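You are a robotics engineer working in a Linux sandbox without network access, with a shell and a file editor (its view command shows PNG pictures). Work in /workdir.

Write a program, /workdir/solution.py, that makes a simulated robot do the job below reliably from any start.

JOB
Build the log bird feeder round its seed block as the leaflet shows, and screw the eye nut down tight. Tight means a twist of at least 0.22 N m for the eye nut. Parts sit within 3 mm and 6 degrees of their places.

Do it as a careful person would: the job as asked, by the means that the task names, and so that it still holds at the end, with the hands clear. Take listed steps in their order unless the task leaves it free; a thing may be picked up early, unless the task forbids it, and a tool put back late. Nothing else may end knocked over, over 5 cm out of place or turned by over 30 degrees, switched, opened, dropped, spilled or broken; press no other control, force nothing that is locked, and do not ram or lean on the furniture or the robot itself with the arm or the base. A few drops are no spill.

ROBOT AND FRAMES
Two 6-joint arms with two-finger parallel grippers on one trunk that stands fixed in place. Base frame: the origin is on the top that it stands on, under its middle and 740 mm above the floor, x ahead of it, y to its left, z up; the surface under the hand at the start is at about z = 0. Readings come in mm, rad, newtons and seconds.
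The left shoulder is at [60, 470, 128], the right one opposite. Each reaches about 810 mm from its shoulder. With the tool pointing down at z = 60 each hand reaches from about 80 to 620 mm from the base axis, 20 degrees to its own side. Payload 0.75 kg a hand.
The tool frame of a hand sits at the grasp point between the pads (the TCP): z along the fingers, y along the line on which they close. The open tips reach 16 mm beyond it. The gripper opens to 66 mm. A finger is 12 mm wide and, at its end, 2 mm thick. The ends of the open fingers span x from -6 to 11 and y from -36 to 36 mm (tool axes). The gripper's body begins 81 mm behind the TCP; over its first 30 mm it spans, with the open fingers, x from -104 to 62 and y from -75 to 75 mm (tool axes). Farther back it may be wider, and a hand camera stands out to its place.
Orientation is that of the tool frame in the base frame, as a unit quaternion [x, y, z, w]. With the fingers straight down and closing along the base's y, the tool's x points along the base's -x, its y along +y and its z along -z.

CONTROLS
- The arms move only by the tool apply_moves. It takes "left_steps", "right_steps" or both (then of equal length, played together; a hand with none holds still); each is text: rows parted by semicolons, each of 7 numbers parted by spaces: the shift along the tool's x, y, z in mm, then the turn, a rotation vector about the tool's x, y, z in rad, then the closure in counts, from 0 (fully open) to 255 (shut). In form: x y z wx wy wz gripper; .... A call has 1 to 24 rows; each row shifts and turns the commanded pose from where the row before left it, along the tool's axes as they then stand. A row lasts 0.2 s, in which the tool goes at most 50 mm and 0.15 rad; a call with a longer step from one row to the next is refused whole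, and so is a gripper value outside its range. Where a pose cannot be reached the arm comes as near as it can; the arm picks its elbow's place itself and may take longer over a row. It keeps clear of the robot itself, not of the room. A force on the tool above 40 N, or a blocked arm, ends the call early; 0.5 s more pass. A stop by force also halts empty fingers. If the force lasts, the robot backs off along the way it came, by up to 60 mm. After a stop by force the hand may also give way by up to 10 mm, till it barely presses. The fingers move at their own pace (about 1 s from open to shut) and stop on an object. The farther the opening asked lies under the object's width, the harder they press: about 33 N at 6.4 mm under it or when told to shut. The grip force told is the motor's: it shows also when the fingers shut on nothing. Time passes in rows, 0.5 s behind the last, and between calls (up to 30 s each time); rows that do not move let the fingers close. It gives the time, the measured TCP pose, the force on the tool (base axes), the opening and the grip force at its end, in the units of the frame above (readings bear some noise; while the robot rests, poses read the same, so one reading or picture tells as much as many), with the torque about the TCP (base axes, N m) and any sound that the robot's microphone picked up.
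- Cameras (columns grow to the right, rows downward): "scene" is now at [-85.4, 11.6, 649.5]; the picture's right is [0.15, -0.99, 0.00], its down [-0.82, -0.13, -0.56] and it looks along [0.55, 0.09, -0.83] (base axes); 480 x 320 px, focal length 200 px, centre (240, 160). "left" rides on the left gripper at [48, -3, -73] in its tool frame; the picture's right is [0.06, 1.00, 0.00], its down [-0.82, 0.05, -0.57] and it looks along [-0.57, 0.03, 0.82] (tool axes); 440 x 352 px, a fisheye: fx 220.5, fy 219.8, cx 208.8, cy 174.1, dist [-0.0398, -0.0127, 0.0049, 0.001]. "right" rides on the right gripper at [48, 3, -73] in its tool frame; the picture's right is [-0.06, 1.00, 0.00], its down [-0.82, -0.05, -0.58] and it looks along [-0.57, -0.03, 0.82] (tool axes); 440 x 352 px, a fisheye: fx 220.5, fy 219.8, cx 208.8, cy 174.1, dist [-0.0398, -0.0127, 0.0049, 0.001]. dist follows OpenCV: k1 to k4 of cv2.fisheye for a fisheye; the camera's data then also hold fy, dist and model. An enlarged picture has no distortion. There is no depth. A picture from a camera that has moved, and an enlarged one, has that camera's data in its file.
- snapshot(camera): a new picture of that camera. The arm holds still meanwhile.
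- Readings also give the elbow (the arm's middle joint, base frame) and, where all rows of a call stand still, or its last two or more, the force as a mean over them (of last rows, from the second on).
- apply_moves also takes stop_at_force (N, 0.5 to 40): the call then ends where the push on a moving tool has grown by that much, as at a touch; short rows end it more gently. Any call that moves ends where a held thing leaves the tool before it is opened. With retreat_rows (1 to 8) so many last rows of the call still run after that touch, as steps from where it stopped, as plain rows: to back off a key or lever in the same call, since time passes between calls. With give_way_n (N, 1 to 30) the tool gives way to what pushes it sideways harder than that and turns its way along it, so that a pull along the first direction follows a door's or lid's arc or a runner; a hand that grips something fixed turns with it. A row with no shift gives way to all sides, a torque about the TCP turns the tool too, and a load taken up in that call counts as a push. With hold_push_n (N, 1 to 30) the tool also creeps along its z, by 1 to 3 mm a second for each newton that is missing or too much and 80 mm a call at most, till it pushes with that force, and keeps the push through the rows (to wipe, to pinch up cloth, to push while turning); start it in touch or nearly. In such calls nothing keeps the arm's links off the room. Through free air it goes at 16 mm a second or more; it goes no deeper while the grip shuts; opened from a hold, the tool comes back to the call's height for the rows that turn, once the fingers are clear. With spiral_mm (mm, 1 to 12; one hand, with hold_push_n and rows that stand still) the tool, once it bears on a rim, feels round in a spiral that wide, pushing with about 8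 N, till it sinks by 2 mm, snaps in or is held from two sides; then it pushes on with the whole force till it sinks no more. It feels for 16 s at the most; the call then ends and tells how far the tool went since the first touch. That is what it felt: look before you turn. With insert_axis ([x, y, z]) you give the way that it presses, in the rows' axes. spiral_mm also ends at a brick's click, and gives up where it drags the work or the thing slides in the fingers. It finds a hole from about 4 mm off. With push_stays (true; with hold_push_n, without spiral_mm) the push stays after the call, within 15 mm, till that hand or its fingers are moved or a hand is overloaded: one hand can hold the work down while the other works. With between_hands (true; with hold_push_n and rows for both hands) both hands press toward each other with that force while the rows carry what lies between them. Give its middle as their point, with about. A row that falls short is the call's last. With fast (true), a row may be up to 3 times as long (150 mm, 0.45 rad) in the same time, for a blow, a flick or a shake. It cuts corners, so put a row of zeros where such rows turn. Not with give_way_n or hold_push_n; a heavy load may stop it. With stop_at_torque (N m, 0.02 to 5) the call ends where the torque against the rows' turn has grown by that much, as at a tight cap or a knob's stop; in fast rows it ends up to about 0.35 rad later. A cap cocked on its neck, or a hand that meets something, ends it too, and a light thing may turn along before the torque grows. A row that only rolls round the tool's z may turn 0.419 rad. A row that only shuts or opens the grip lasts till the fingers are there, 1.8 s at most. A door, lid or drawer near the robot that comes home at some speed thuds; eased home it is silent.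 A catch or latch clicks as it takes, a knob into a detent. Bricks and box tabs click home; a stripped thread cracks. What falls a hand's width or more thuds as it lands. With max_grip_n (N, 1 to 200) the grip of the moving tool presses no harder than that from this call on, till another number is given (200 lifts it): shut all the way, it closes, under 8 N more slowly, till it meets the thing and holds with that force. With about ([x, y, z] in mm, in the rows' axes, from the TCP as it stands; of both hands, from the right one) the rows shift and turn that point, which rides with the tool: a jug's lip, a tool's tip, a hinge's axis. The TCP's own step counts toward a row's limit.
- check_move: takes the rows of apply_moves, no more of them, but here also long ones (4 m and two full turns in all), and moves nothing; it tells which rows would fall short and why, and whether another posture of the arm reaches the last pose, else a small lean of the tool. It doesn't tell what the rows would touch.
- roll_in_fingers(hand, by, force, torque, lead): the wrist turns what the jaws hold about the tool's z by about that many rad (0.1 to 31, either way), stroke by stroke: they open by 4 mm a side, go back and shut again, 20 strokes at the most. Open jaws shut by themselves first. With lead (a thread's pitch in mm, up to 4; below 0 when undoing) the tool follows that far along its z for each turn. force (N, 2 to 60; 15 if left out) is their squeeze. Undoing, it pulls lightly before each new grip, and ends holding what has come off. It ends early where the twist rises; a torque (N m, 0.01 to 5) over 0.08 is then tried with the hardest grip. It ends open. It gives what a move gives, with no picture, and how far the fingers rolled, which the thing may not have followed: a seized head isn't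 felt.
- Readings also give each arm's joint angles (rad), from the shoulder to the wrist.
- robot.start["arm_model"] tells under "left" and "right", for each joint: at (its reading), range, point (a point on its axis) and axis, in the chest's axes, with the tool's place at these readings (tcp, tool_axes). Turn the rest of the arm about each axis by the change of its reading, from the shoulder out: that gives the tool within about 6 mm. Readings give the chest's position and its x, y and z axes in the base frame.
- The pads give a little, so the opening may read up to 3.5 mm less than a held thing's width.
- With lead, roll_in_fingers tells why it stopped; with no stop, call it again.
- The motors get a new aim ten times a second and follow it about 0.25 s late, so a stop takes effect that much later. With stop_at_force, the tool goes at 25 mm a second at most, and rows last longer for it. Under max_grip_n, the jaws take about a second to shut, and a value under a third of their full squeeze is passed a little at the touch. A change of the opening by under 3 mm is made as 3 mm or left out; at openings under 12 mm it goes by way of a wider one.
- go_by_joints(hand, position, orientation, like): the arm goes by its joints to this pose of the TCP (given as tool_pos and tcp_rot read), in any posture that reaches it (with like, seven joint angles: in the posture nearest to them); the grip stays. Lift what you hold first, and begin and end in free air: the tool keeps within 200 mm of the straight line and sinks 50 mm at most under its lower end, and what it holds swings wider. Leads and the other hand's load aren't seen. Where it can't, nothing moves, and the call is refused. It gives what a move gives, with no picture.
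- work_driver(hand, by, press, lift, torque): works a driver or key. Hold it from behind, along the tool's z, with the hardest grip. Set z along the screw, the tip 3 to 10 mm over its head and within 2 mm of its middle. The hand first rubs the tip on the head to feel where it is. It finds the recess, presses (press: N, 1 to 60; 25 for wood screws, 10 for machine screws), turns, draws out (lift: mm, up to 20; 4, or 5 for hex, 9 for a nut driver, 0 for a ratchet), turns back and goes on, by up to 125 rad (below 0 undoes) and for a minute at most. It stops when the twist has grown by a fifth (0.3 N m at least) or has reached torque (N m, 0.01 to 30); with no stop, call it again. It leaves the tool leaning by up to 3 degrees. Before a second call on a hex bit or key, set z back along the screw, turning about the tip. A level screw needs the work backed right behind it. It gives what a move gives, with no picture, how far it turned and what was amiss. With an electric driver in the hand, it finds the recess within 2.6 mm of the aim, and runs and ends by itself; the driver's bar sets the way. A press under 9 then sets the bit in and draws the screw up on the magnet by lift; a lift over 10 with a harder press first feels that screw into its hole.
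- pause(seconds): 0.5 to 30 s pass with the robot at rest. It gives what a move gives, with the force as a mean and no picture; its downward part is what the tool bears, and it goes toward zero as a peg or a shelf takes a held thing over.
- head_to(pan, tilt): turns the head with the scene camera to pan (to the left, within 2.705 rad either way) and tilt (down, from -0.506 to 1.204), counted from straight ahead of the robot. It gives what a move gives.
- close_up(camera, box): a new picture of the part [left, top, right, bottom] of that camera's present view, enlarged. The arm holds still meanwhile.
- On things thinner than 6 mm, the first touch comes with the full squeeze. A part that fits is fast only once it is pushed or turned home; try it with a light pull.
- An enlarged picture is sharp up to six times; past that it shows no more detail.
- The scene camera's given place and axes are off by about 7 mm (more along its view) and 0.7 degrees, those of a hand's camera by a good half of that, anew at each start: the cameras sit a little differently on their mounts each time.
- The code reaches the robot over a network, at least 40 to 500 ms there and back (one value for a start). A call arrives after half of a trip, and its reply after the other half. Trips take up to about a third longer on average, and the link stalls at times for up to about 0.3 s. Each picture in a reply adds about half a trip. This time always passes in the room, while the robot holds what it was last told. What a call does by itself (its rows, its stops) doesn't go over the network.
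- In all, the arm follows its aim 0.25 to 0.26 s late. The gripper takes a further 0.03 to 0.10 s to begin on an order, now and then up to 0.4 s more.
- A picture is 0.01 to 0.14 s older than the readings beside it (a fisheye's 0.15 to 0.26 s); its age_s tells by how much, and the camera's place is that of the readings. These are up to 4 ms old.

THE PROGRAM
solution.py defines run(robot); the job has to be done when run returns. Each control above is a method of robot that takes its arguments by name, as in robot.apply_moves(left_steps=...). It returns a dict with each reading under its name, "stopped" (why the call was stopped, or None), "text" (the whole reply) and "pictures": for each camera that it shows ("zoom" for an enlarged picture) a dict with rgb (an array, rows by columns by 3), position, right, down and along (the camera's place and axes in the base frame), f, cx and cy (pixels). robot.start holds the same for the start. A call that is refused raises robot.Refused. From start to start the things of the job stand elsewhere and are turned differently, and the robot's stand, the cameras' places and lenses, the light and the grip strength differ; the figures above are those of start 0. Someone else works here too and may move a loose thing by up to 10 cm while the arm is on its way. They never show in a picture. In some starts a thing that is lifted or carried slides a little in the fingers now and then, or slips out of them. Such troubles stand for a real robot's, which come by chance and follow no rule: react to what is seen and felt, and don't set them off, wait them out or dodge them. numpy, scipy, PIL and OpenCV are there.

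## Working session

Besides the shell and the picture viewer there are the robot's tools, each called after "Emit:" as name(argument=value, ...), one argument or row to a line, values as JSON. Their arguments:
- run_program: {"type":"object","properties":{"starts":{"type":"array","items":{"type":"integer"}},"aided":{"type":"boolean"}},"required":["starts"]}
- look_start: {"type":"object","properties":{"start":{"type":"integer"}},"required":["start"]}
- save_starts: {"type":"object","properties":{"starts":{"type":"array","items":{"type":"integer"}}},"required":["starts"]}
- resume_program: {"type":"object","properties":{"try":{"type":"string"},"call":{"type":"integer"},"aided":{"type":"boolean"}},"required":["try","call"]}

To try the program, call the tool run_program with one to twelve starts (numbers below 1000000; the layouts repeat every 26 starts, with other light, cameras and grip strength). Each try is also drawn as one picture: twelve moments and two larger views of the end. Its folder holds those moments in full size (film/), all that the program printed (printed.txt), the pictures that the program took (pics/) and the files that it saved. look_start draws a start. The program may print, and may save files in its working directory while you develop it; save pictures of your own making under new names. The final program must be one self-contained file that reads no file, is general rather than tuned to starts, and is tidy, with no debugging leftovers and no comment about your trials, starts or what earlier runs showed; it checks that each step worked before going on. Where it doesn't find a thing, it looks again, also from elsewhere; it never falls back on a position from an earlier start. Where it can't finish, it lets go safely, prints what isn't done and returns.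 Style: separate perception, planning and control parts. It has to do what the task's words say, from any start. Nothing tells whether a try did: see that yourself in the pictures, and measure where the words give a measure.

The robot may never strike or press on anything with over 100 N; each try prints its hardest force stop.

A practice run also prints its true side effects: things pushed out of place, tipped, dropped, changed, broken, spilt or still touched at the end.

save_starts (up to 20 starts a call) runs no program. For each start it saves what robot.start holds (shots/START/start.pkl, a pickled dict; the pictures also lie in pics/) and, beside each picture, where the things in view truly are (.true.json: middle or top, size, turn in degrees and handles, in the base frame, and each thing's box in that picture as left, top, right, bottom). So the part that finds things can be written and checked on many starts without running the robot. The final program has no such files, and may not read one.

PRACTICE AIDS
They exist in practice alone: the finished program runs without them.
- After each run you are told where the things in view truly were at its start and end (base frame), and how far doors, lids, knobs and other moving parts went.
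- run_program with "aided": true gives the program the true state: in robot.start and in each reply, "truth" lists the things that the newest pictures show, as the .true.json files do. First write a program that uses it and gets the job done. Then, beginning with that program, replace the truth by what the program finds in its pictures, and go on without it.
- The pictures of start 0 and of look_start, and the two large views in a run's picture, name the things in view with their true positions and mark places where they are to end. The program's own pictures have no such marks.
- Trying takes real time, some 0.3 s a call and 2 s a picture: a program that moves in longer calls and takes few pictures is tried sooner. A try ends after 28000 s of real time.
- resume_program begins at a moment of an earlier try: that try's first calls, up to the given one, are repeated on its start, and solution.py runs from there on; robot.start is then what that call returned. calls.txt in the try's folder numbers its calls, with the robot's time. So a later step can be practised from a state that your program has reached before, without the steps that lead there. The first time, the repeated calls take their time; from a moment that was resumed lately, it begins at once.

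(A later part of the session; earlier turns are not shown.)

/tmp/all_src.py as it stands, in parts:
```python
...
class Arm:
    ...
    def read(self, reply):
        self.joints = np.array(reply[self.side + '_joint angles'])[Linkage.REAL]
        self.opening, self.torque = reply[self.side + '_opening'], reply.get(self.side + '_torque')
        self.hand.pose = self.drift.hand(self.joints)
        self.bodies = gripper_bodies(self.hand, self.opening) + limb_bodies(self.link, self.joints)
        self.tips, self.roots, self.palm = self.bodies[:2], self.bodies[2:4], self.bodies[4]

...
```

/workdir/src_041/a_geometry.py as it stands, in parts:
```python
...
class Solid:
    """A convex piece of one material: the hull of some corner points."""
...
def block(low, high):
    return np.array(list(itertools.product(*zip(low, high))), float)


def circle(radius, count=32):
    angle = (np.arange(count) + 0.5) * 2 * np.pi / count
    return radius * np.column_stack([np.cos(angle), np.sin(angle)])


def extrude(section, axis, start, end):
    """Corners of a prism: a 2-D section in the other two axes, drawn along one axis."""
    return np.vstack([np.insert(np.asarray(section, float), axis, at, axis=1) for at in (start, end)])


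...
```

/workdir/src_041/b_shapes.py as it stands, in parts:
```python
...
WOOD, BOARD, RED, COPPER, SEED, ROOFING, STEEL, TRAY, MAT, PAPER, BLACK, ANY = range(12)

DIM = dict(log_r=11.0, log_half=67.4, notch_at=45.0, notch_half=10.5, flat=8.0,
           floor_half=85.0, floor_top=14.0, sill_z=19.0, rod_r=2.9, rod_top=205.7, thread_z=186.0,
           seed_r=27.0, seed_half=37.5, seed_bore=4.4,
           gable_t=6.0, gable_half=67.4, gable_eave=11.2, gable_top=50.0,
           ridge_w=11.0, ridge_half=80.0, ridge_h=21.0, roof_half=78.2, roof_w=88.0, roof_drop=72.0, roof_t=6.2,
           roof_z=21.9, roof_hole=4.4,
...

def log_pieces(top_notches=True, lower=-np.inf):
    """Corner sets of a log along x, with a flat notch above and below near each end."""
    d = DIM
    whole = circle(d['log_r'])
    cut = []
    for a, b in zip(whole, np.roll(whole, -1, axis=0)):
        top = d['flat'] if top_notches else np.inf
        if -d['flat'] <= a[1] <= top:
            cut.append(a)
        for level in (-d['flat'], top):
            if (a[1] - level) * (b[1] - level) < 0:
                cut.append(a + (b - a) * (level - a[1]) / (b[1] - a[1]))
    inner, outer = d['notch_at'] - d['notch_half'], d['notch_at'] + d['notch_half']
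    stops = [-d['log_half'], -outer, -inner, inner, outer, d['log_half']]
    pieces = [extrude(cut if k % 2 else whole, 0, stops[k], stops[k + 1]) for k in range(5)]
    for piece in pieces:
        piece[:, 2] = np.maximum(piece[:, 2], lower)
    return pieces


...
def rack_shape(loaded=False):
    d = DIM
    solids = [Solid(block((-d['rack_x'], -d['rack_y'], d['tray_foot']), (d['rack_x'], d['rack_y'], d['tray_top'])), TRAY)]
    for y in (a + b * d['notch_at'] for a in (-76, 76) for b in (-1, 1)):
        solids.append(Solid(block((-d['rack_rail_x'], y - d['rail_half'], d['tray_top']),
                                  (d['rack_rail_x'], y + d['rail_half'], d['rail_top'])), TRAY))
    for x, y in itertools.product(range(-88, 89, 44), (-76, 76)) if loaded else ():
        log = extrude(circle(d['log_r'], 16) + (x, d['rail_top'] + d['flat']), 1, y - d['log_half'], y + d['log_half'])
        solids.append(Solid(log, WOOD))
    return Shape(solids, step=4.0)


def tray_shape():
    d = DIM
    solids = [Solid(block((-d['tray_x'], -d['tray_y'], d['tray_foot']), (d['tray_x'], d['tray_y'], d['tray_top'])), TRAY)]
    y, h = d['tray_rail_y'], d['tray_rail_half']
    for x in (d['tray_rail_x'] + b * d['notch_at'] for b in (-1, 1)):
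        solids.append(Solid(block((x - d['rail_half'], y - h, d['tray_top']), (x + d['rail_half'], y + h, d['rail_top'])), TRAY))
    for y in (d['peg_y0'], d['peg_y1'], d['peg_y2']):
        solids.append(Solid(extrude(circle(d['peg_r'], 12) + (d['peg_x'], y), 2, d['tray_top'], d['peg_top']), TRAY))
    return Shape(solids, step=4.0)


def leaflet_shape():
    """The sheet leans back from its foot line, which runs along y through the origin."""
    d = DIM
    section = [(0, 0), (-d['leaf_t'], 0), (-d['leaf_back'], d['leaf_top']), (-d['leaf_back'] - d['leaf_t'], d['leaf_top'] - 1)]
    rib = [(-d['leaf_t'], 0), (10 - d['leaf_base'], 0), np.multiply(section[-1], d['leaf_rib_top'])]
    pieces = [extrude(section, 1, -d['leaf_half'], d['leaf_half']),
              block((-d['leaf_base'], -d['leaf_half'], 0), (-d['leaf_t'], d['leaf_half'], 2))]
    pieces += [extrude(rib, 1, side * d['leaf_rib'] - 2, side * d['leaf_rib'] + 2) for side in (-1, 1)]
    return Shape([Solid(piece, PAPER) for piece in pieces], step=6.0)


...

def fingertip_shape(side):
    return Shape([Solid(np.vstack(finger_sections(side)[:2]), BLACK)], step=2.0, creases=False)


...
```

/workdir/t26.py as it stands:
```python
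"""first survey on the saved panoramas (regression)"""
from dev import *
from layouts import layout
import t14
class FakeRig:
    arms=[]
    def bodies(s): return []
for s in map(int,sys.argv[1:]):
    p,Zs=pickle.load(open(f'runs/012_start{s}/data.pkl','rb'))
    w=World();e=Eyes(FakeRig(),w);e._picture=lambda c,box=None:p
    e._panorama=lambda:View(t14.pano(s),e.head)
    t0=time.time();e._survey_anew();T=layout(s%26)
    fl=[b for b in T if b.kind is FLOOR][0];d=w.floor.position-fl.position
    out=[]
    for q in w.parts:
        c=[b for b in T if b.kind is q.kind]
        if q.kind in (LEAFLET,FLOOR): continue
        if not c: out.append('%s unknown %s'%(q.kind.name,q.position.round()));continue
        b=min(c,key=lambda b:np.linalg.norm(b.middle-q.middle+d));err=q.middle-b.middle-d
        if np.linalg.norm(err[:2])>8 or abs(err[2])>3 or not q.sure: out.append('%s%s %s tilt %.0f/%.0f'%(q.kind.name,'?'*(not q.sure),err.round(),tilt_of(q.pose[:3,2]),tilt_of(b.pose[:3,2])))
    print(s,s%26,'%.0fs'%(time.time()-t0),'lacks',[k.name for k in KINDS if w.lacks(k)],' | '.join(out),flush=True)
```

```bash
cd /workdir; cat src/c_vision.py
```

```text
# ======================================================================================
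# Perception: pictures, and fitting shapes to them
# ======================================================================================

# Each material's colour as log(red / green), log(blue / green), log(green): mean and spread.
COLOURS = {
    WOOD: ((0.26, -0.42, 5.10), (0.10, 0.13, 0.35)), BOARD: ((0.30, -0.32, 4.75), (0.08, 0.08, 0.35)),
    RED: ((0.75, -0.17, 4.20), (0.16, 0.09, 0.50)), COPPER: ((0.54, -0.40, 4.35), (0.12, 0.12, 0.45)),
    SEED: ((0.17, -0.45, 4.85), (0.08, 0.16, 0.45)), ROOFING: ((-0.32, -0.25, 4.70), (0.07, 0.06, 0.45)),
    STEEL: ((0.00, -0.03, 4.85), (0.08, 0.08, 0.50)), TRAY: ((-0.10, 0.04, 4.95), (0.06, 0.06, 0.50)),
    MAT: ((-0.19, -0.14, 4.85), (0.05, 0.05, 0.40)), PAPER: ((0.02, -0.03, 5.30), (0.06, 0.06, 0.25)),
    BLACK: ((0.05, -0.06, 3.80), (0.08, 0.08, 0.45))}
LOOK_ALIKES = {(WOOD, BOARD): 0.6, (WOOD, SEED): 0.7, (BOARD, COPPER): 0.3, (RED, COPPER): 0.3, (ROOFING, MAT): 0.3,
               (STEEL, PAPER): 0.8, (STEEL, TRAY): 0.3, (STEEL, BLACK): 0.5, (BOARD, SEED): 0.3}


def colour_tables():
    """For each of 64 ** 3 colours: the chance of each material, and how well each would explain it."""
    red, green, blue = np.log(np.mgrid[:64, :64, :64].reshape(3, -1) * 4 + 8.0).astype(np.float32)
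    feature = np.column_stack([red - green, blue - green, green])
    chance = np.full((len(feature), ANY + 1), 0.3, np.float32)
    for material, (mean, spread) in COLOURS.items():
        chance[:, material] = (1 + np.sum(((feature - mean) / spread) ** 2, axis=1) / 6) ** -4.5 / np.prod(spread)
    chance /= chance.sum(axis=1, keepdims=True)
    alike = np.eye(ANY + 1, dtype=np.float32)
    for (a, b), value in LOOK_ALIKES.items():
        alike[a, b] = alike[b, a] = value
    alike[MAT, ROOFING] = 0.85
    alike[[STEEL, BLACK, WOOD], COPPER] = 0.3, 0.3, 0.5
    alike[ANY, :] = 0.3
    alike[:, ANY] = 0.7
    return chance, chance @ alike


CHANCE, LIKENESS = colour_tables()


def information(shift_sigma, turn_sigma, frame=np.eye(4)):
    """The weight of a belief about a pose that is good to so many mm and degrees along a frame's axes."""
    sigma = np.concatenate([np.broadcast_to(shift_sigma, 3), np.broadcast_to(turn_sigma, 3) * DEG])
    axes = np.kron(np.eye(2), frame[:3, :3])
    return axes / sigma ** 2 @ axes.T


class Body:
    """A rigid thing whose pose is kept relative to a parent body, or to the robot's base."""

    def __init__(self, local, shape=None, parent=None):
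        self.local, self.shape, self.parent = local, shape, parent
        self.stamp = None

    @property
    def pose(self):
        return self.local if self.parent is None else self.parent.pose @ self.local

    @pose.setter
    def pose(self, value):
        self.local = value if self.parent is None else inverse(self.parent.pose) @ value

    @property
    def position(self):
        return self.pose[:3, 3]

    def attach(self, parent):
        where = self.pose
        self.parent = parent
        self.pose = where

    def rides_on(self, other):
        return self is other or (self.parent is not None and self.parent.rides_on(other))


class Part(Body):
    """A thing on the table. It is sure while it has been seen well enough to act on."""

    def __init__(self, kind, where):
        super().__init__(where, kind.shape)
        self.kind, self.sure = kind, kind in FIXTURES

    @property
    def middle(self):
        return carry(self.pose, self.kind.centre)


def given_pose(picture):
    axes = axes_from(picture['along'], picture['right'])
    return pose(picture['position'], axes)


class Camera(Body):
    """A camera, with the gains that take out its colour cast."""

    def __init__(self, local, parent=None):
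        super().__init__(local, parent=parent)
        self.gains = np.ones(3)

    def balance(self, picture):
        """Set the gains so that the green mat in this picture gets its usual colour."""
        view = View(picture, self)
        pixels = view.project(np.mgrid[250:700:15, -650:650:15, 0:1].reshape(3, -1).T)
        colours = view.sample(view.smooth, pixels[view.shows(pixels)][None])[0] + 6
        greenish = colours[colours[:, 1] > colours[:, ::2].max(axis=1)]
        if len(greenish) > 50:
            red, blue, green = COLOURS[MAT][0]
            self.gains = np.exp([red + green, green, blue + green]) / np.median(greenish, axis=0)


class View(Body):
    """A picture with its lens. As a body it has x to the right, y down and z ahead."""

    def __init__(self, picture, camera):
        super().__init__(np.eye(4), parent=camera)
        self.rgb = picture['rgb'].astype(np.float32)
        self.size = np.array(self.rgb.shape[1::-1])
        self.focal = np.array([picture['f'], picture.get('fy', picture['f'])])
        self.centre = np.array([picture['cx'], picture['cy']]) - 0.5
        self.distortion = picture.get('dist')
        self.smooth = cv2.GaussianBlur(self.rgb, (0, 0), 0.7)
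        self.colour = (np.clip((self.smooth + 6) * camera.gains - 6, 0, 255).astype(np.int32) // 4) @ (4096, 64, 1)

    def _radius(self, angle):
        return angle * np.polyval([*self.distortion[::-1], 1], angle ** 2)

    def project(self, points):
        """Pixels of points given in the base frame."""
        local = carry(inverse(self.pose), points)
        if self.distortion is None:
            return self.centre + self.focal * local[..., :2] / np.maximum(local[..., 2:], 1e-3)
        off = np.maximum(np.linalg.norm(local[..., :2], axis=-1, keepdims=True), 1e-9)
        angle = np.minimum(np.arctan2(off, local[..., 2:]), 1.5)
        return self.centre + self.focal * local[..., :2] / off * self._radius(angle)

    def rays(self, pixels):
        """Unit directions, in the base frame, in which these pixels look."""
        flat = (np.asarray(pixels, float) - self.centre) / self.focal
        depth = np.ones_like(flat[..., :1])
        if self.distortion is not None:
            radius = np.maximum(np.linalg.norm(flat, axis=-1, keepdims=True), 1e-9)
            table = np.linspace(0, 1.5, 300)
            angle = np.interp(radius, self._radius(table), table)
            flat, depth = flat / radius * np.sin(angle), np.cos(angle)
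        return unit(np.concatenate([flat, depth], axis=-1) @ self.pose[:3, :3].T)

    def on_level(self, pixels, height):
        """Where the rays of these pixels meet a level plane."""
        rays = self.rays(pixels)
        return self.position + rays * (height - self.position[2]) / np.minimum(rays[..., 2:], -1e-3)

    def shows(self, pixels, border=3):
        inside = np.all((pixels >= border) & (pixels <= self.size - 1 - border), axis=-1)
        if self.distortion is not None:
            inside &= np.linalg.norm((pixels - self.centre) / self.focal, axis=-1) < 0.97
        return inside

    def sample(self, image, pixels):
        """Values of an image of this view's size at a 2-D array of pixels."""
        return cv2.remap(image, pixels.astype(np.float32), None, cv2.INTER_LINEAR, borderMode=cv2.BORDER_REPLICATE)

    def likeness(self, pixels, materials):
        """How much the pixels look like these materials, from 0 to 1."""
        at = np.clip(pixels + 0.5, 0, self.size - 1).astype(int)
        return LIKENESS[self.colour[at[..., 1], at[..., 0]], materials]


def first_hit(bodies, eye, rays):
    """The multiple of each ray at which it first meets one of the bodies, and the material."""
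    nearest, material = np.full(len(rays), np.inf), np.full(len(rays), ANY)
    for body in bodies:
        into = inverse(body.pose)
        reach, stuff = body.shape.entry(carry(into, eye), rays @ into[:3, :3].T)
        closer = reach < nearest
        nearest[closer], material[closer] = reach[closer], stuff[closer]
    return nearest, material


class Trace:
    """The edges of some bodies that a view should show, and what it shows across them."""

    STEP = 0.5
    SIDE = 2.0

    def __init__(self, view, bodies, blockers, thin=1):
        self.view, self.bodies = view, bodies
        eye = view.position
        owner, local, points, tangents, lengths, rims, materials, outward = ([] for _ in range(8))
        for k, body in enumerate(bodies):
            where, shape = body.pose, body.shape
            index, rim = shape.outline(carry(inverse(where), eye))
            owner.append(np.full(len(index), k))
            local.append(shape.points[index])
            points.append(carry(where, shape.points[index]))
            tangents.append(shape.tangents[index] @ where[:3, :3].T)
            outward.append((shape.normals[0][index] + shape.normals[1][index]) @ where[:3, :3].T)
            lengths.append(shape.lengths[index])
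            materials.append(shape.materials[index])
            rims.append(rim)
        owner, local, points, tangents, lengths, rims, materials, outward = (
            np.concatenate(a) for a in (owner, local, points, tangents, lengths, rims, materials, outward))
        pixels = view.project(points)
        along = (view.project(points + 0.1 * tangents) - pixels) * 10
        across = unit(along[:, ::-1] * (1, -1))
        across *= np.where(np.sum(across * (view.project(points + 0.1 * outward) - pixels), axis=1) < 0, -1, 1)[:, None]
        span = np.linalg.norm(along, axis=1) * lengths
        keep = np.flatnonzero(view.shows(pixels) & (span > 0.2))[::thin]
        rays = points[keep] + 0.15 * outward[keep] - eye
        keep = keep[first_hit(blockers, eye, rays)[0] > 1 - 0.8 / np.linalg.norm(rays, axis=1)]
        self.owner, self.local, self.rim, self.materials = owner[keep], local[keep], rims[keep], materials[keep]
        self.pixels, self.across, self.span = pixels[keep], across[keep], np.minimum(span[keep], 8.0) * thin
        sides = view.rays(self.pixels + self.SIDE * np.array([-1, 1])[:, None, None] * self.across).reshape(-1, 3)
        self.inside, self.outside = first_hit(blockers, eye, sides)[1].reshape(2, -1)
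        self.inside = np.where(self.rim, self.materials, self.inside)

    def colour_fit(self, pixels, side):
        """How well the colours on both sides suit edges at these pixels (... x samples x 2)."""
        inner = self.view.likeness(pixels - side * self.across, self.inside)
        beyond = pixels + side * self.across
        outer = self.view.likeness(beyond, self.outside)
        other = 1 - self.view.likeness(beyond, self.inside)
        return inner * np.where(self.inside == self.outside, outer, np.maximum(outer, 0.8 * other) * (0.6 + 0.4 * other))

    def score(self, moves, side=2.0):
        """How well the colours suit the outline after each of these motions of the bodies."""
        use = (self.inside != self.outside) * self.span
        moved = np.einsum('mij,nj->mni', moves[:, :3, :3], self.points()) + moves[:, None, :3, 3]
        pixels = self.view.project(moved)
        return np.where(self.view.shows(pixels), self.colour_fit(pixels, side), 0.3) @ use / max(use.sum(), 1)

    def scan(self, reach):
        """Read the picture across each sample, so many pixels to both sides."""
        self.offsets = np.arange(-reach - 1, reach + 1.01, self.STEP)
        line = self.pixels + self.offsets[:, None, None] * self.across
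        self.suits = 0.1 + 0.9 * np.minimum(self.colour_fit(line, self.SIDE).T / 0.4, 1)
        self.strength = self._edge_strength(line.transpose(1, 0, 2))
        return self

    def _edge_strength(self, line):
        """How sharply the colour changes at each offset across each edge sample."""
        along = (self.across[:, ::-1] * (1, -1) * np.maximum(self.span, 2.5)[:, None])[:, None]
        colour = np.mean([self.view.sample(self.view.smooth, line + t * along) for t in (-0.4, -0.13, 0.13, 0.4)], axis=0)
        change = np.gradient(colour, self.STEP, axis=1)
        grey = change.mean(axis=2, keepdims=True)
        level = np.sqrt(colour.mean(axis=(1, 2)) + 10)[:, None]
        return np.sqrt(grey[..., 0] ** 2 + 2 * np.sum((change - grey) ** 2, axis=2)) / level

    def points(self):
        points = np.empty_like(self.local)
        for k, body in enumerate(self.bodies):
            points[self.owner == k] = carry(body.pose, self.local[self.owner == k])
        return points

    def match(self, points, slack):
        """For each sample, how far off the best nearby edge of the picture is, and its weight."""
        now = np.sum((self.view.project(points) - self.pixels) * self.across, axis=1)
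        left, mid, right = self.strength[:, :-2], self.strength[:, 1:-1], self.strength[:, 2:]
        peak = (mid > left) & (mid >= right)
        place = self.offsets[1:-1] + self.STEP * np.where(peak, (right - left) / (2 * (2 * mid - left - right) + 1e-9), 0)
        error = place - now[:, None]
        merit = (peak * self.suits[:, 1:-1] * mid ** 2 / (mid ** 2 + 0.3 ** 2) * np.minimum(mid, 3) ** 0.3
                 * np.exp(-0.5 * (error / slack) ** 2))
        best = np.arange(len(points)), merit.argmax(axis=1)
        return error[best], np.minimum(merit[best], 1)

    def gradients(self, points):
        """How far each sample moves across its edge, in pixels per mm along the base axes."""
        pixels = self.view.project(points)
        return np.column_stack([np.sum((self.view.project(points + 0.01 * axis) - pixels) * self.across, axis=1)
                                for axis in np.eye(3)]) * 100


class Fit:
    """Moves the free bodies (things, hands, cameras) until the shapes lie on the pictures' edges.

    sights: rows of a view, the bodies to trace in it and those that may hide them;
    free maps each free body to the information of the belief that it is where it now is.
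    """

    EDGE_NOISE = 2.0

    def __init__(self, sights, free):
        self.sights, self.free = sights, free
        self.belief = {body: body.local for body in free}
        self.traces, self.covariance = [], None

    def run(self, slacks):
        for slack in slacks:
            traces = [Trace(view, bodies, list(dict.fromkeys([*bodies, *blockers]))) for view, bodies, blockers in self.sights]
            self.traces = [trace.scan(2.5 * slack) for trace in traces if len(trace.local)]
            for tighter in (1.0, 1.0, 0.8, 0.6):
                self._step(slack * tighter)
        return self

    def _step(self, slack):
        size = 6 * len(self.free)
        normal, gradient = np.zeros((size, size)), np.zeros(size)
        for k, (body, weight) in enumerate(self.free.items()):
            part = slice(6 * k, 6 * k + 6)
            believed = self.belief[body] if body.parent is None else body.parent.pose @ self.belief[body]
            normal[part, part] += weight
            gradient[part] += weight @ offset(believed, body.pose)
        for trace in self.traces:
            points = trace.points()
            error, merit = trace.match(points, slack)
            slope = trace.gradients(points)
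            jacobian = np.zeros((len(points), size))
            for k, body in enumerate(self.free):
                sign = np.array([b.rides_on(body) for b in trace.bodies], float)[trace.owner] - trace.view.rides_on(body)
                jacobian[:, 6 * k:6 * k + 6] = sign[:, None] * np.hstack([slope, np.cross(points - body.position, slope)])
            weight = merit * trace.span / 4 / (self.EDGE_NOISE * max(1, slack / 2)) ** 2
            normal += jacobian.T @ (jacobian * weight[:, None])
            gradient += jacobian.T @ (weight * error)
        self.covariance = np.linalg.inv(normal)
        steps = (self.covariance @ gradient).reshape(-1, 6)
        for body, step in zip(self.free, steps):
            body.pose = nudge(body.pose, step)

    def support(self, *bodies, creases=False):
        """The share of these bodies' outline that lies on edges, and its visible length in pixels."""
        good = total = 0.0
        for trace in self.traces:
            mine = np.array([body in bodies for body in trace.bodies])[trace.owner] & (trace.rim | creases)
            merit = trace.match(trace.points(), 1.2)[1]
            good += np.sum((merit * trace.span)[mine])
            total += np.sum(trace.span[mine])
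        return good / max(total, 1), total

    def covariance_of(self, body):
        k = 6 * list(self.free).index(body)
        return self.covariance[k:k + 6, k:k + 6]

    def undo(self, bodies):
        for body in bodies:
            body.local = self.belief[body]


def swing_into_place(views, mover, pivot, bodies, blockers, degrees):
    """Turn the mover, which carries the cameras, about a pivot until the colours suit the bodies best."""
    look = views[0].pose[:3, :3]
    for step, side in ((degrees / 5, 3.0), (degrees / 15, 2.0)):
        turns = np.array(list(itertools.product(range(-5, 6), range(-5, 6), (-3, 0, 3)))) * step * DEG @ look.T
        moves = np.array([shift(*pivot) @ pose(axes=rotation(t)) @ shift(*-pivot) for t in turns])
        traces = [Trace(view, bodies, blockers, thin=3) for view in views]
        score = sum(trace.score(moves, side) * trace.span.sum() for trace in traces)
        mover.pose = inverse(moves[np.argmax(score)]) @ mover.pose


def best_slide(view, bodies, blockers, frame, reach, degrees):
    """Where the colours suit some bodies best, as the first one slides and turns in a frame's x-y plane.

    Returns that pose of the first body, and by how much it suits better than the present one.
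    """
    mover, start = bodies[0], bodies[0].pose
    steps = np.linspace(-reach, reach, 2 * min(int(reach / 3), 16) + 1)
    moves = np.array([shift(*frame[:3, :2] @ step) for step in itertools.product(steps, steps)])
    angles = np.linspace(-degrees, degrees, 2 * int(degrees / 6) + 1)
    turned = [frame @ turn(Z, angle) @ inverse(frame) @ start for angle in angles]
    scores = []
    for where in turned:
        mover.pose = where
        scores.append(Trace(view, bodies, blockers, thin=3).score(moves, 4.0))
    mover.pose = start
    k, m = np.unravel_index(np.argmax(scores), np.shape(scores))
    return moves[m] @ turned[k], scores[k][m] - scores[len(angles) // 2][len(moves) // 2]


def best_fit(sights, part, starts, belief):
    """Fit a part from each of these poses, and leave it where most of its edges are found; a tie goes to the first."""
    options = []
    for start in starts:
        part.pose = start
        fit = Fit([(view, [part], blockers) for view, _, blockers in sights], {part: belief}).run((4.0, 2.0, 1.2))
        share, length = fit.support(part, creases=True)
        options.append(((share - 0.25 + 0.02 * (not options)) * length, part.pose, fit.support(part)))
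    _, part.pose, support = max(options, key=lambda option: option[0])
    return support
```

```bash
cd /workdir; cat exp/dbg.py; cat off.py; cat build.py; cat lg.sh
```

```text
import pickle,time,traceback,io,zlib,base64,sys,builtins
np.set_printoptions(precision=1,suppress=True,linewidth=250)
DBG=dict(n=0,calls=0,t=0,t0=time.time(),truth={},job=None,floor=None)
def log(*a):
    with open('log.txt','a') as f: builtins.print(*a,file=f)
def print(*a):
    builtins.print('c%d'%DBG['calls'],*a);log('PRINT c%d'%DBG['calls'],*a)
    if sys.exc_info()[0] and not isinstance(sys.exc_info()[1],Trouble): log(traceback.format_exc())
def P6(p): return np.r_[p[:3,3],Rotation.from_matrix(p[:3,:3]).as_euler('ZYX',degrees=True)]
def D6(a,b): return offset(a,b)*[1,1,1,57.3,57.3,57.3]
def overlay(view,bodies,blockers=(),S=2):
    im=cv2.resize(view.rgb[:,:,::-1].clip(0,255).astype(np.uint8),None,fx=S,fy=S,interpolation=cv2.INTER_CUBIC)
    tr=Trace(view,list(bodies),[*bodies,*[b for b in blockers if b not in bodies]])
    if len(tr.local):
        tr.scan(3);e,m=tr.match(tr.points(),1.2)
        for p,a,s,mm in zip(tr.pixels,tr.across,tr.span,m):
            t=a[::-1]*(1,-1)*s*0.25
            cv2.line(im,tuple((((p-t+.5)*S-.5)*16).astype(int)),tuple((((p+t+.5)*S-.5)*16).astype(int)),(255,255,0) if mm>0.4 else (255,0,255),1,cv2.LINE_AA,4)
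    return im
TNAME={'floor':'feeder floor','log':'notched log','gable':'gable','seed block':'seed block','roof':'feeder roof','collar':'copper collar','eye nut':'eye nut'}
def true_of(part):
    """my error against the truth, both relative to the floor"""
    w=DBG['job'].world;f=DBG['floor']
    if f is None or part.kind.name not in TNAME: return ''
    yaw=heading(w.floor.pose[:3,0]);ty=yaw+wrapped(f['yaw']-yaw,90)
    into=w.floor.pose@inverse(shift(*f['centre'][:2])@turn(Z,ty))
    T=[(np.linalg.norm(carry(into,t['centre'])-part.middle),k,t) for k,t in enumerate(DBG['truth']) if t['name']==TNAME[part.kind.name]]
    if not T: return 'T none'
    t=min(T)[2];my=heading(part.pose[:3,0])+(90 if part.kind is ROOF else 0)
    return 'Terr %s yaw %.0f tilt %.0f/%s'%(part.middle-carry(into,t['centre']),wrapped(my-yaw-t['yaw']+ty,180),tilt_of(part.pose[:3,2]),t.get('tilt'))
def wrap(cls,name,before=None,after=None):
    old=getattr(cls,name)
    def new(self,*a,**k):
        if before: before(self,*a,**k)
        r=old(self,*a,**k)
        if after: after(r,self,*a,**k)
        return r
    setattr(cls,name,new)
_look=Eyes.look
def look(self,arm,target=None,**k):
    DBG['n']+=1;n=DBG['n'];_run=Fit.run;last=[]
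    open('look_%03d.bin'%n,'wb').write(freeze(DBG['job'],(arm,target,k)))
    def run(f,s):
        _run(f,s)
        if not last:
            seen=list(dict.fromkeys(p for _,B,_ in f.sights for p in B));f.txt='share %.2f/%d'%f.support(*seen)
            f.txt+=''.join(' %.2f/%d'%f.support(p) for p in (target,arm.held) if p in seen)
            f.views=[(v,B,bl) for v,B,bl in f.sights if B]
        last.append(f);return f
    Fit.run=run;before=arm.drift.hand(arm.joints);held=arm.held and arm.held.local;fl=self.world.floor.pose;tp=target and target.pose;DBG['rec']=''
    try: return _look(self,arm,target,**k)
    finally:
        Fit.run=_run;f=last[0] if last else None
        for i,(v,B,bl) in enumerate(f.views if f else ()):
            cv2.imwrite(f'L{n:03d}_{i}.jpg',overlay(v,B+(arm.tips if v.parent is arm.camera else []),bl,1.5),[cv2.IMWRITE_JPEG_QUALITY,85])
        log(f"  L{n} c{DBG['calls']} {arm.side[0]}",f and f.txt,'hand',D6(arm.hand.pose,before),*(['held',D6(arm.held.local,held)] if held is not None else []),
            *(['tgt',D6(target.pose,tp)] if target else []),'fl',D6(self.world.floor.pose,fl)[[0,1,5]],true_of(target or arm.held) if target or arm.held else '',DBG['rec'])
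Eyes.look=look
_slide=best_slide
def best_slide(view,bodies,*a):
    r=_slide(view,bodies,*a);DBG['rec']=DBG.get('rec','')+' slide %.2f'%r[1]+(str(D6(r[0],bodies[0].pose)) if r[1]>0.05 else '');return r
_bestfit=best_fit
def best_fit(s,part,starts,b):
    p=part.pose;r=_bestfit(s,part,starts,b);DBG['rec']+=' BEST %s %.2f'%(D6(part.pose,p),r[0]);return r
_call=Rig.call
def call(self,c,**k):
    r=_call(self,c,**k);DBG['calls']+=1;DBG['t']=r.get('t',DBG['t']);DBG['last']=r
    if r.get('pictures') and 'truth' in r and (c=='snapshot' or not DBG['truth']): DBG['truth']=r['truth']
    for t in r.get('truth',()) if c in('snapshot','close_up') else ():
        if t['name']=='feeder floor': DBG['floor']=t
    with open('replies.pkl','ab') as f: pickle.dump((DBG['calls'],c,k,{a:b for a,b in r.items() if a!='pictures' and (a!='truth' or c in('snapshot','close_up'))}),f)
    if r['stopped'] or any(w in r['text'].lower() for w in ('sound','short','thud','click','crack')): log('  !!',DBG['calls'],c,r['stopped'],'|',' / '.join(l for l in r['text'].split('\n') if not l.startswith(('left','right','t:','chest','head p','stopped','truth')))[:300])
    return r
Rig.call=call
wrap(Arm,'squeeze',after=lambda r,s,f:log('  grip',s.side,s.opening,DBG['last'][s.side+'_finger_force']))
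def show(w):
    log(' | '.join(p.kind.name[-4:]+'?'*(not p.sure)+str(P6(p.pose).round(0).astype(int).tolist()).replace(', ',',') for p in w.parts if p.parent is None))
_pano=Eyes._panorama
def pano(self): DBG['pano']=_pano(self);return DBG['pano']
Eyes._panorama=pano
def surveyed(r,s):
    show(s.world);v=DBG['pano'];cv2.imwrite('S%04d.jpg'%DBG['calls'],overlay(v,[p for p in s.world.parts],s.blockers(v),1),[cv2.IMWRITE_JPEG_QUALITY,85])
def presurvey(s): log('survey c',DBG['calls']);open('survey_%04d.bin'%DBG['calls'],'wb').write(freeze(DBG['job'],None))
wrap(Eyes,'first_survey',after=surveyed);wrap(Eyes,'survey',presurvey,surveyed)
def preexplore(s,arm,kind,place): log('explore',kind.name,place,arm.side,P6(arm.hand.pose));open('explore_%04d.bin'%DBG['calls'],'wb').write(freeze(DBG['job'],(arm,kind,place)))
wrap(Eyes,'explore',preexplore,lambda r,s,arm,kind,place:log('  ->',[(P6(p.pose),p.sure) for p in s.world.loose(kind) if np.linalg.norm(p.middle-place)<100 or kind.count==1]))
wrap(Eyes,'judge',after=lambda r,s,arm,p:log('    judged',p.kind.name,p.sure,'%.2f'%r[0],D6(r[1],p.local),true_seat(p)))
def true_seat(p): return 'SEAT '+true_of(p)
wrap(Hands,'take',lambda s,g:log('take',g.part.kind.name,'cost %.1f'%g.cost,g.arm.side,P6(g.part.pose),P6(g.part.pose@g.tool),'w',g.width))
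wrap(Hands,'hand_over',lambda s,a,p,g:log('hand-over',P6(p),'cost %.1f'%g.cost,'w',g.width))
wrap(Hands,'put_down',lambda s,a,p:log('put down',P6(p)))
wrap(Hands,'perch',lambda s,c:log('perch',P6(c.pose)))
wrap(Hands,'withdraw',after=None)
wrap(Hands,'misfit',after=lambda r,s,*a:log('    misfit',sys._getframe(2).f_code.co_name,np.round(r,1).tolist()))
wrap(Job,'check',lambda s,p:log('check',p.kind.name))
TW=[]
wrap(TwistGauge,'twist',after=lambda r,*a:TW.append(round(float(r),2)))
def stroked(r,s,nut): log('stroke',TW,'z %.1f'%nut.local[2,3],'floor',P6(s.world.floor.pose)[[0,1,3]],[(t['centre'],t['yaw']) for t in DBG['truth'] if t['name'] in('eye nut','feeder floor')]);TW.clear()
wrap(Hands,'stroke',after=stroked)
def _names():
    d={}
    for k,v in list(globals().items()):
        if isinstance(v,(type,Kind,Shape)) and getattr(v,'__module__',__name__)==__name__: d[k]=v
        if isinstance(v,Kind): d[k+'.shape']=v.shape
    for s in (-1,1): d[f'TIPS{s}']=TIPS[s];d[f'ROOTS{s}']=ROOTS[s]
    return d
def freeze(J,extra):
    ids={id(v):k for k,v in _names().items()};ids[id(J.rig.robot)]='robot'
    for b in [*J.world.parts,*J.rig.bodies()]:
        if b.stamp is not None: ids[id(b.stamp)]='none'
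    for a in ('rgb','smooth','colour'):
        if getattr(J.eyes.wide,a,None) is not None: ids[id(getattr(J.eyes.wide,a))]='none'
    class P(pickle.Pickler):
        def persistent_id(s,o): return ids.get(id(o))
    f=io.BytesIO();P(f).dump((J,extra,{k:DBG[k] for k in ('n','calls','t','floor')}));return zlib.compress(f.getvalue(),1)
def restore(robot,blob=None):
    names=_names();names['robot']=robot;names['none']=None
    class U(pickle.Unpickler):
        def persistent_load(s,k): return names[k]
    J,extra,d=U(io.BytesIO(zlib.decompress(blob or base64.b64decode(CHECKPOINT)))).load();DBG.update(d);DBG['job']=J
    return J,extra
def checkpoint(J):
    if J.world.floor: open('cp_%d.bin'%DBG['calls'],'wb').write(freeze(J,None))
    log('CP',DBG['calls'],'stage',J.stage(),'try',J.tries[J.stage()],'t',round(DBG['t']),'real',round(time.time()-DBG['t0']))
    if DBG.get('stop') and DBG['stop'](J): raise SystemExit
wrap(Job,'advance',checkpoint)
def run(robot):
    if 'CHECKPOINT' in globals(): job=restore(robot)[0];job.tries[job.stage()]-=1
    else: job=Job(robot)
    DBG['job']=job
    try: job.work()
    except SystemExit: pass
    except Exception: log(traceback.format_exc());builtins.print(traceback.format_exc()[-600:])
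    try: job.finish()
    except Exception: log(traceback.format_exc());builtins.print(traceback.format_exc()[-600:])
    print('t',round(DBG['t']),'real',round(time.time()-DBG['t0']))
"""offline loader with the debug layer: from off import *"""
import glob,os,json,sys
_src=''.join(open(f).read() for f in sorted(glob.glob('/workdir/src/*.py')))+'\n'+open('/workdir/exp/dbg.py').read()
open('/tmp/all_src.py','w').write(_src)
os.makedirs('/tmp/off',exist_ok=True);os.chdir('/tmp/off')
exec(compile(_src,'/tmp/all_src.py','exec'))
import builtins
print=builtins.print
def log(*a): builtins.print(*a)
class NoRobot:
    class Refused(Exception): pass
def thaw(run,name,robot=None):
    return restore(robot or NoRobot(),open(f'/workdir/runs/{run}/{name}.bin','rb').read())
def grid(ims,cols,out='/workdir/m.png'):
    h=max(i.shape[0] for i in ims);w=max(i.shape[1] for i in ims)
    M=np.zeros((h*((len(ims)+cols-1)//cols),w*cols,3),np.uint8)
    for k,i in enumerate(ims): M[k//cols*h:k//cols*h+i.shape[0],k%cols*w:k%cols*w+i.shape[1]]=i
    cv2.imwrite(out,M)
def load_pic(path):
    d=json.load(open(path.replace('.png','.json')))
    d={k:(np.array(v) if isinstance(v,list) else v) for k,v in d.items()}
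    d['rgb']=cv2.imread(path)[:,:,::-1].copy()
    return d
def replies(run):
    f=open(f'/workdir/runs/{run}/replies.pkl','rb');out={}
    while True:
        try: n,c,k,r=pickle.load(f)
        except EOFError: return out
        out[n]=(c,k,r)
class Replay(NoRobot):
    """serves the recorded replies after call n"""
    def __init__(s,run,n=0): s.run,s.n,s.R=run,n,replies(run)
    def __getattr__(s,name):
        if name.startswith('_'): raise AttributeError(name)
        def f(**k):
            s.n+=1;c,kk,r=s.R[s.n];assert c==name,(s.n,c,name)
            r=dict(r);r['pictures']={p.split('_')[-1][:-4]:load_pic(p) for p in glob.glob(f'/workdir/runs/{s.run}/pics/{s.n:03d}_*.png')}
            return r
        return f
def replay(run,name):
    rb=Replay(run);J,extra=thaw(run,name,rb);rb.n=DBG['calls'];return J,extra
"""build.py [test files | checkpoint.bin]: concatenate src (and test files that override run) into solution.py"""
import glob,sys,base64
src=''.join(open(f).read() for f in sorted(glob.glob('/workdir/src/*.py')))
for f in sys.argv[1:]: src+='\n\n'+(open(f).read() if f.endswith('.py') else 'CHECKPOINT=%r\n'%base64.b64encode(open(f,'rb').read()))
open('/workdir/solution.py','w').write(src.rstrip()+'\n')
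compile(src,'solution.py','exec')
#!/bin/bash
# lg.sh RUN [from-regex] : compact log
sed -n "/${2:-.}/,\$p" runs/$1/log.txt | sed -E 's/ +/ /g; s/\[ /[/g; s/ \]/]/g; s/-0\. /0 /g; s/-0\.\]/0]/g; s/\. / /g; s/\.\]/]/g; s/ slide 0\.0[0-5]//g; s/share //'
```

```bash
cd /workdir; cp -r src src_ctx7; cat > /tmp/rename.py <<'EOF'
import re,glob
names=dict(log_r='LOG_R',log_half='LOG_HALF',notch_at='NOTCH_AT',notch_half='NOTCH_HALF',flat='NOTCH_FLAT',
 floor_half='FLOOR_HALF',floor_top='FLOOR_TOP',sill_z='SILL_Z',rod_r='ROD_R',rod_top='ROD_TOP',
 seed_r='SEED_R',seed_half='SEED_HALF',seed_bore='SEED_BORE',gable_t='GABLE_HALF_Y',gable_half='LOG_HALF',gable_eave='GABLE_EAVE',gable_top='GABLE_TOP',
 ridge_w='RIDGE_HALF_Y',ridge_half='RIDGE_HALF',ridge_h='RIDGE_H',roof_half='ROOF_HALF',roof_w='ROOF_HALF_Y',roof_drop='ROOF_DROP',roof_t='ROOF_THICK',roof_z='ROOF_START',roof_hole='ROOF_BORE',
 collar_r0='COLLAR_FOOT_R',collar_r1='COLLAR_TOP_R',collar_h='COLLAR_H',collar_bore='COLLAR_BORE',
 boss_r='BOSS_R',boss_h='BOSS_H',ring_r='RING_R',ring_t='RING_WIRE_R',ring_z='RING_Z',
 tray_foot='TRAY_FOOT',tray_top='TRAY_TOP',rail_top='RAIL_TOP',rack_x='RACK_X',rack_y='RACK_Y',rack_rail_x='RACK_RAIL_X',rail_half='RAIL_HALF',
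 tray_x='TRAY_X',tray_y='TRAY_Y',tray_rail_x='TRAY_RAIL_X',tray_rail_y='TRAY_RAIL_Y',tray_rail_half='TRAY_RAIL_HALF',
 leaf_half='LEAF_HALF',leaf_back='LEAF_BACK',leaf_top='LEAF_TOP',leaf_t='LEAF_THICK',leaf_base='LEAF_BASE',leaf_rib='LEAF_RIB',tip_z='TIP_Z')
for f in glob.glob('/workdir/src/*.py'):
    s=open(f).read()
    s=re.sub(r"\b(?:DIM|d)\['(\w+)'\]",lambda m:names.get(m.group(1),m.group(0)),s)
    s=s.replace('    d = DIM\n','')
    open(f,'w').write(s)
f='/workdir/src/b_shapes.py';s=open(f).read()
a=s.index('DIM = dict');b=s.index('def log_pieces')
s=s[:a]+'''# Measures in mm, each in its part's own frame. R: radius; BORE: radius of a hole; HALF: half a length.
LOG_R, LOG_HALF, NOTCH_AT, NOTCH_HALF, NOTCH_FLAT = 11.0, 67.4, 45.0, 10.5, 8.0
FLOOR_HALF, FLOOR_TOP, SILL_Z, ROD_R, ROD_TOP = 85.0, 14.0, 19.0, 2.9, 205.7
SEED_R, SEED_HALF, SEED_BORE = 27.0, 37.5, 4.4
GABLE_HALF_Y, GABLE_EAVE, GABLE_TOP = 6.0, 11.2, 50.0
RIDGE_HALF, RIDGE_HALF_Y, RIDGE_H, ROOF_BORE = 80.0, 11.0, 21.0, 4.4
ROOF_HALF, ROOF_HALF_Y, ROOF_START, ROOF_DROP, ROOF_THICK = 78.2, 88.0, 21.9, 72.0, 6.2
COLLAR_FOOT_R, COLLAR_TOP_R, COLLAR_H, COLLAR_BORE = 14.0, 11.0, 9.0, 3.75
BOSS_R, BOSS_H, RING_R, RING_WIRE_R, RING_Z = 9.0, 11.0, 13.3, 3.5, 26.0
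TRAY_X, TRAY_Y, TRAY_FOOT, TRAY_TOP, RAIL_TOP, RAIL_HALF = 125.0, 150.0, 2.7, 10.7, 18.2, 9.5
TRAY_RAIL_X, TRAY_RAIL_Y, TRAY_RAIL_HALF = -45.0, -110.0, 38.0
PEG_R, PEG_TOP, PEGS = 2.3, 17.5, ((88.0, -111.0), (88.0, -20.0), (88.0, 60.0))
RACK_X, RACK_Y, RACK_ROW, RACK_RAIL_X = 115.0, 150.0, 76.0, 105.5
LEAF_HALF, LEAF_BACK, LEAF_TOP, LEAF_THICK, LEAF_BASE, LEAF_RIB = 210.0, 137.0, 263.0, 4.0, 193.0, 125.0

# Cuts through a finger, from its tip back: z, least and greatest x, inner and outer y beyond the opening.
TIP_Z = 16.0
FINGER = ((TIP_Z, -1.7, 8.4, 0.0, 1.55), (-29.0, -17.4, 17.4, 4.35, 21.6), (-41.0, -22.0, 29.0, 5.3, 26.0),
          (-56.0, -25.0, 30.0, 6.5, 28.0), (-77.0, -17.0, 22.0, 6.5, 28.0))


'''+s[b:]
a=s.index("    rows = [(TIP_Z, d['tip_a']");b=s.index("def fingertip_shape")
s=s[:a]+"    return [block((a, inner, z), (b, outer, z)) * (1, side, 1) for z, a, b, inner, outer in FINGER]\n\n\n"+s[b:]
s=s.replace("""    for y in (d['peg_y0'], d['peg_y1'], d['peg_y2']):
        solids.append(Solid(extrude(circle(d['peg_r'], 12) + (d['peg_x'], y), 2, TRAY_TOP, d['peg_top']), TRAY))
""","""    solids += [Solid(extrude(circle(PEG_R, 12) + peg, 2, TRAY_TOP, PEG_TOP), TRAY) for peg in PEGS]
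""").replace("d['leaf_rib_top']","0.85").replace("(-76, 76)","(-RACK_ROW, RACK_ROW)")
open(f,'w').write(s)
EOF
python3 /tmp/rename.py; grep -n "DIM\|d\['" src/*.py exp/dbg.py layouts.py t26.py; sed -n 1,40p src/a_geometry.py; grep -n "def __init__" -A3 src/a_geometry.py | head -30
```

```text
"""Build the log bird feeder round its seed block and screw the eye nut tight.

The file has five parts: geometry and part shapes, perception (fitting the shapes to
pictures), planning (grasps, reach, free paths), control (moving the arms) and the job.
Lengths are in mm; a pose is a 4 x 4 matrix.
"""
import collections
import contextlib
import copy
import itertools

import cv2
import numpy as np
from scipy.ndimage import map_coordinates
from scipy.spatial import ConvexHull, cKDTree
from scipy.spatial.transform import Rotation

# ======================================================================================
# Geometry
# ======================================================================================

X, Y, Z = np.eye(3)
DEG = np.pi / 180


def unit(v):
    v = np.asarray(v, float)
    return v / np.maximum(np.linalg.norm(v, axis=-1, keepdims=True), 1e-12)


def rotation(vector):
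    return cv2.Rodrigues(np.asarray(vector, float))[0]


def rotvec(matrix):
    return Rotation.from_matrix(matrix[:3, :3]).as_rotvec()


def pose(position=(0, 0, 0), axes=None):
    out = np.eye(4)
111:    def __init__(self, corners, material):
112-        hull = ConvexHull(corners)
113-        self.material = material
114-        self.corners = hull.points[hull.vertices]
--
145:    def __init__(self, solids, marks=(), step=3.0, creases=True):
146-        self.solids = solids
147-        self.corners = np.vstack([s.corners for s in solids])
148-        self.low, self.high = self.corners.min(axis=0), self.corners.max(axis=0)
```

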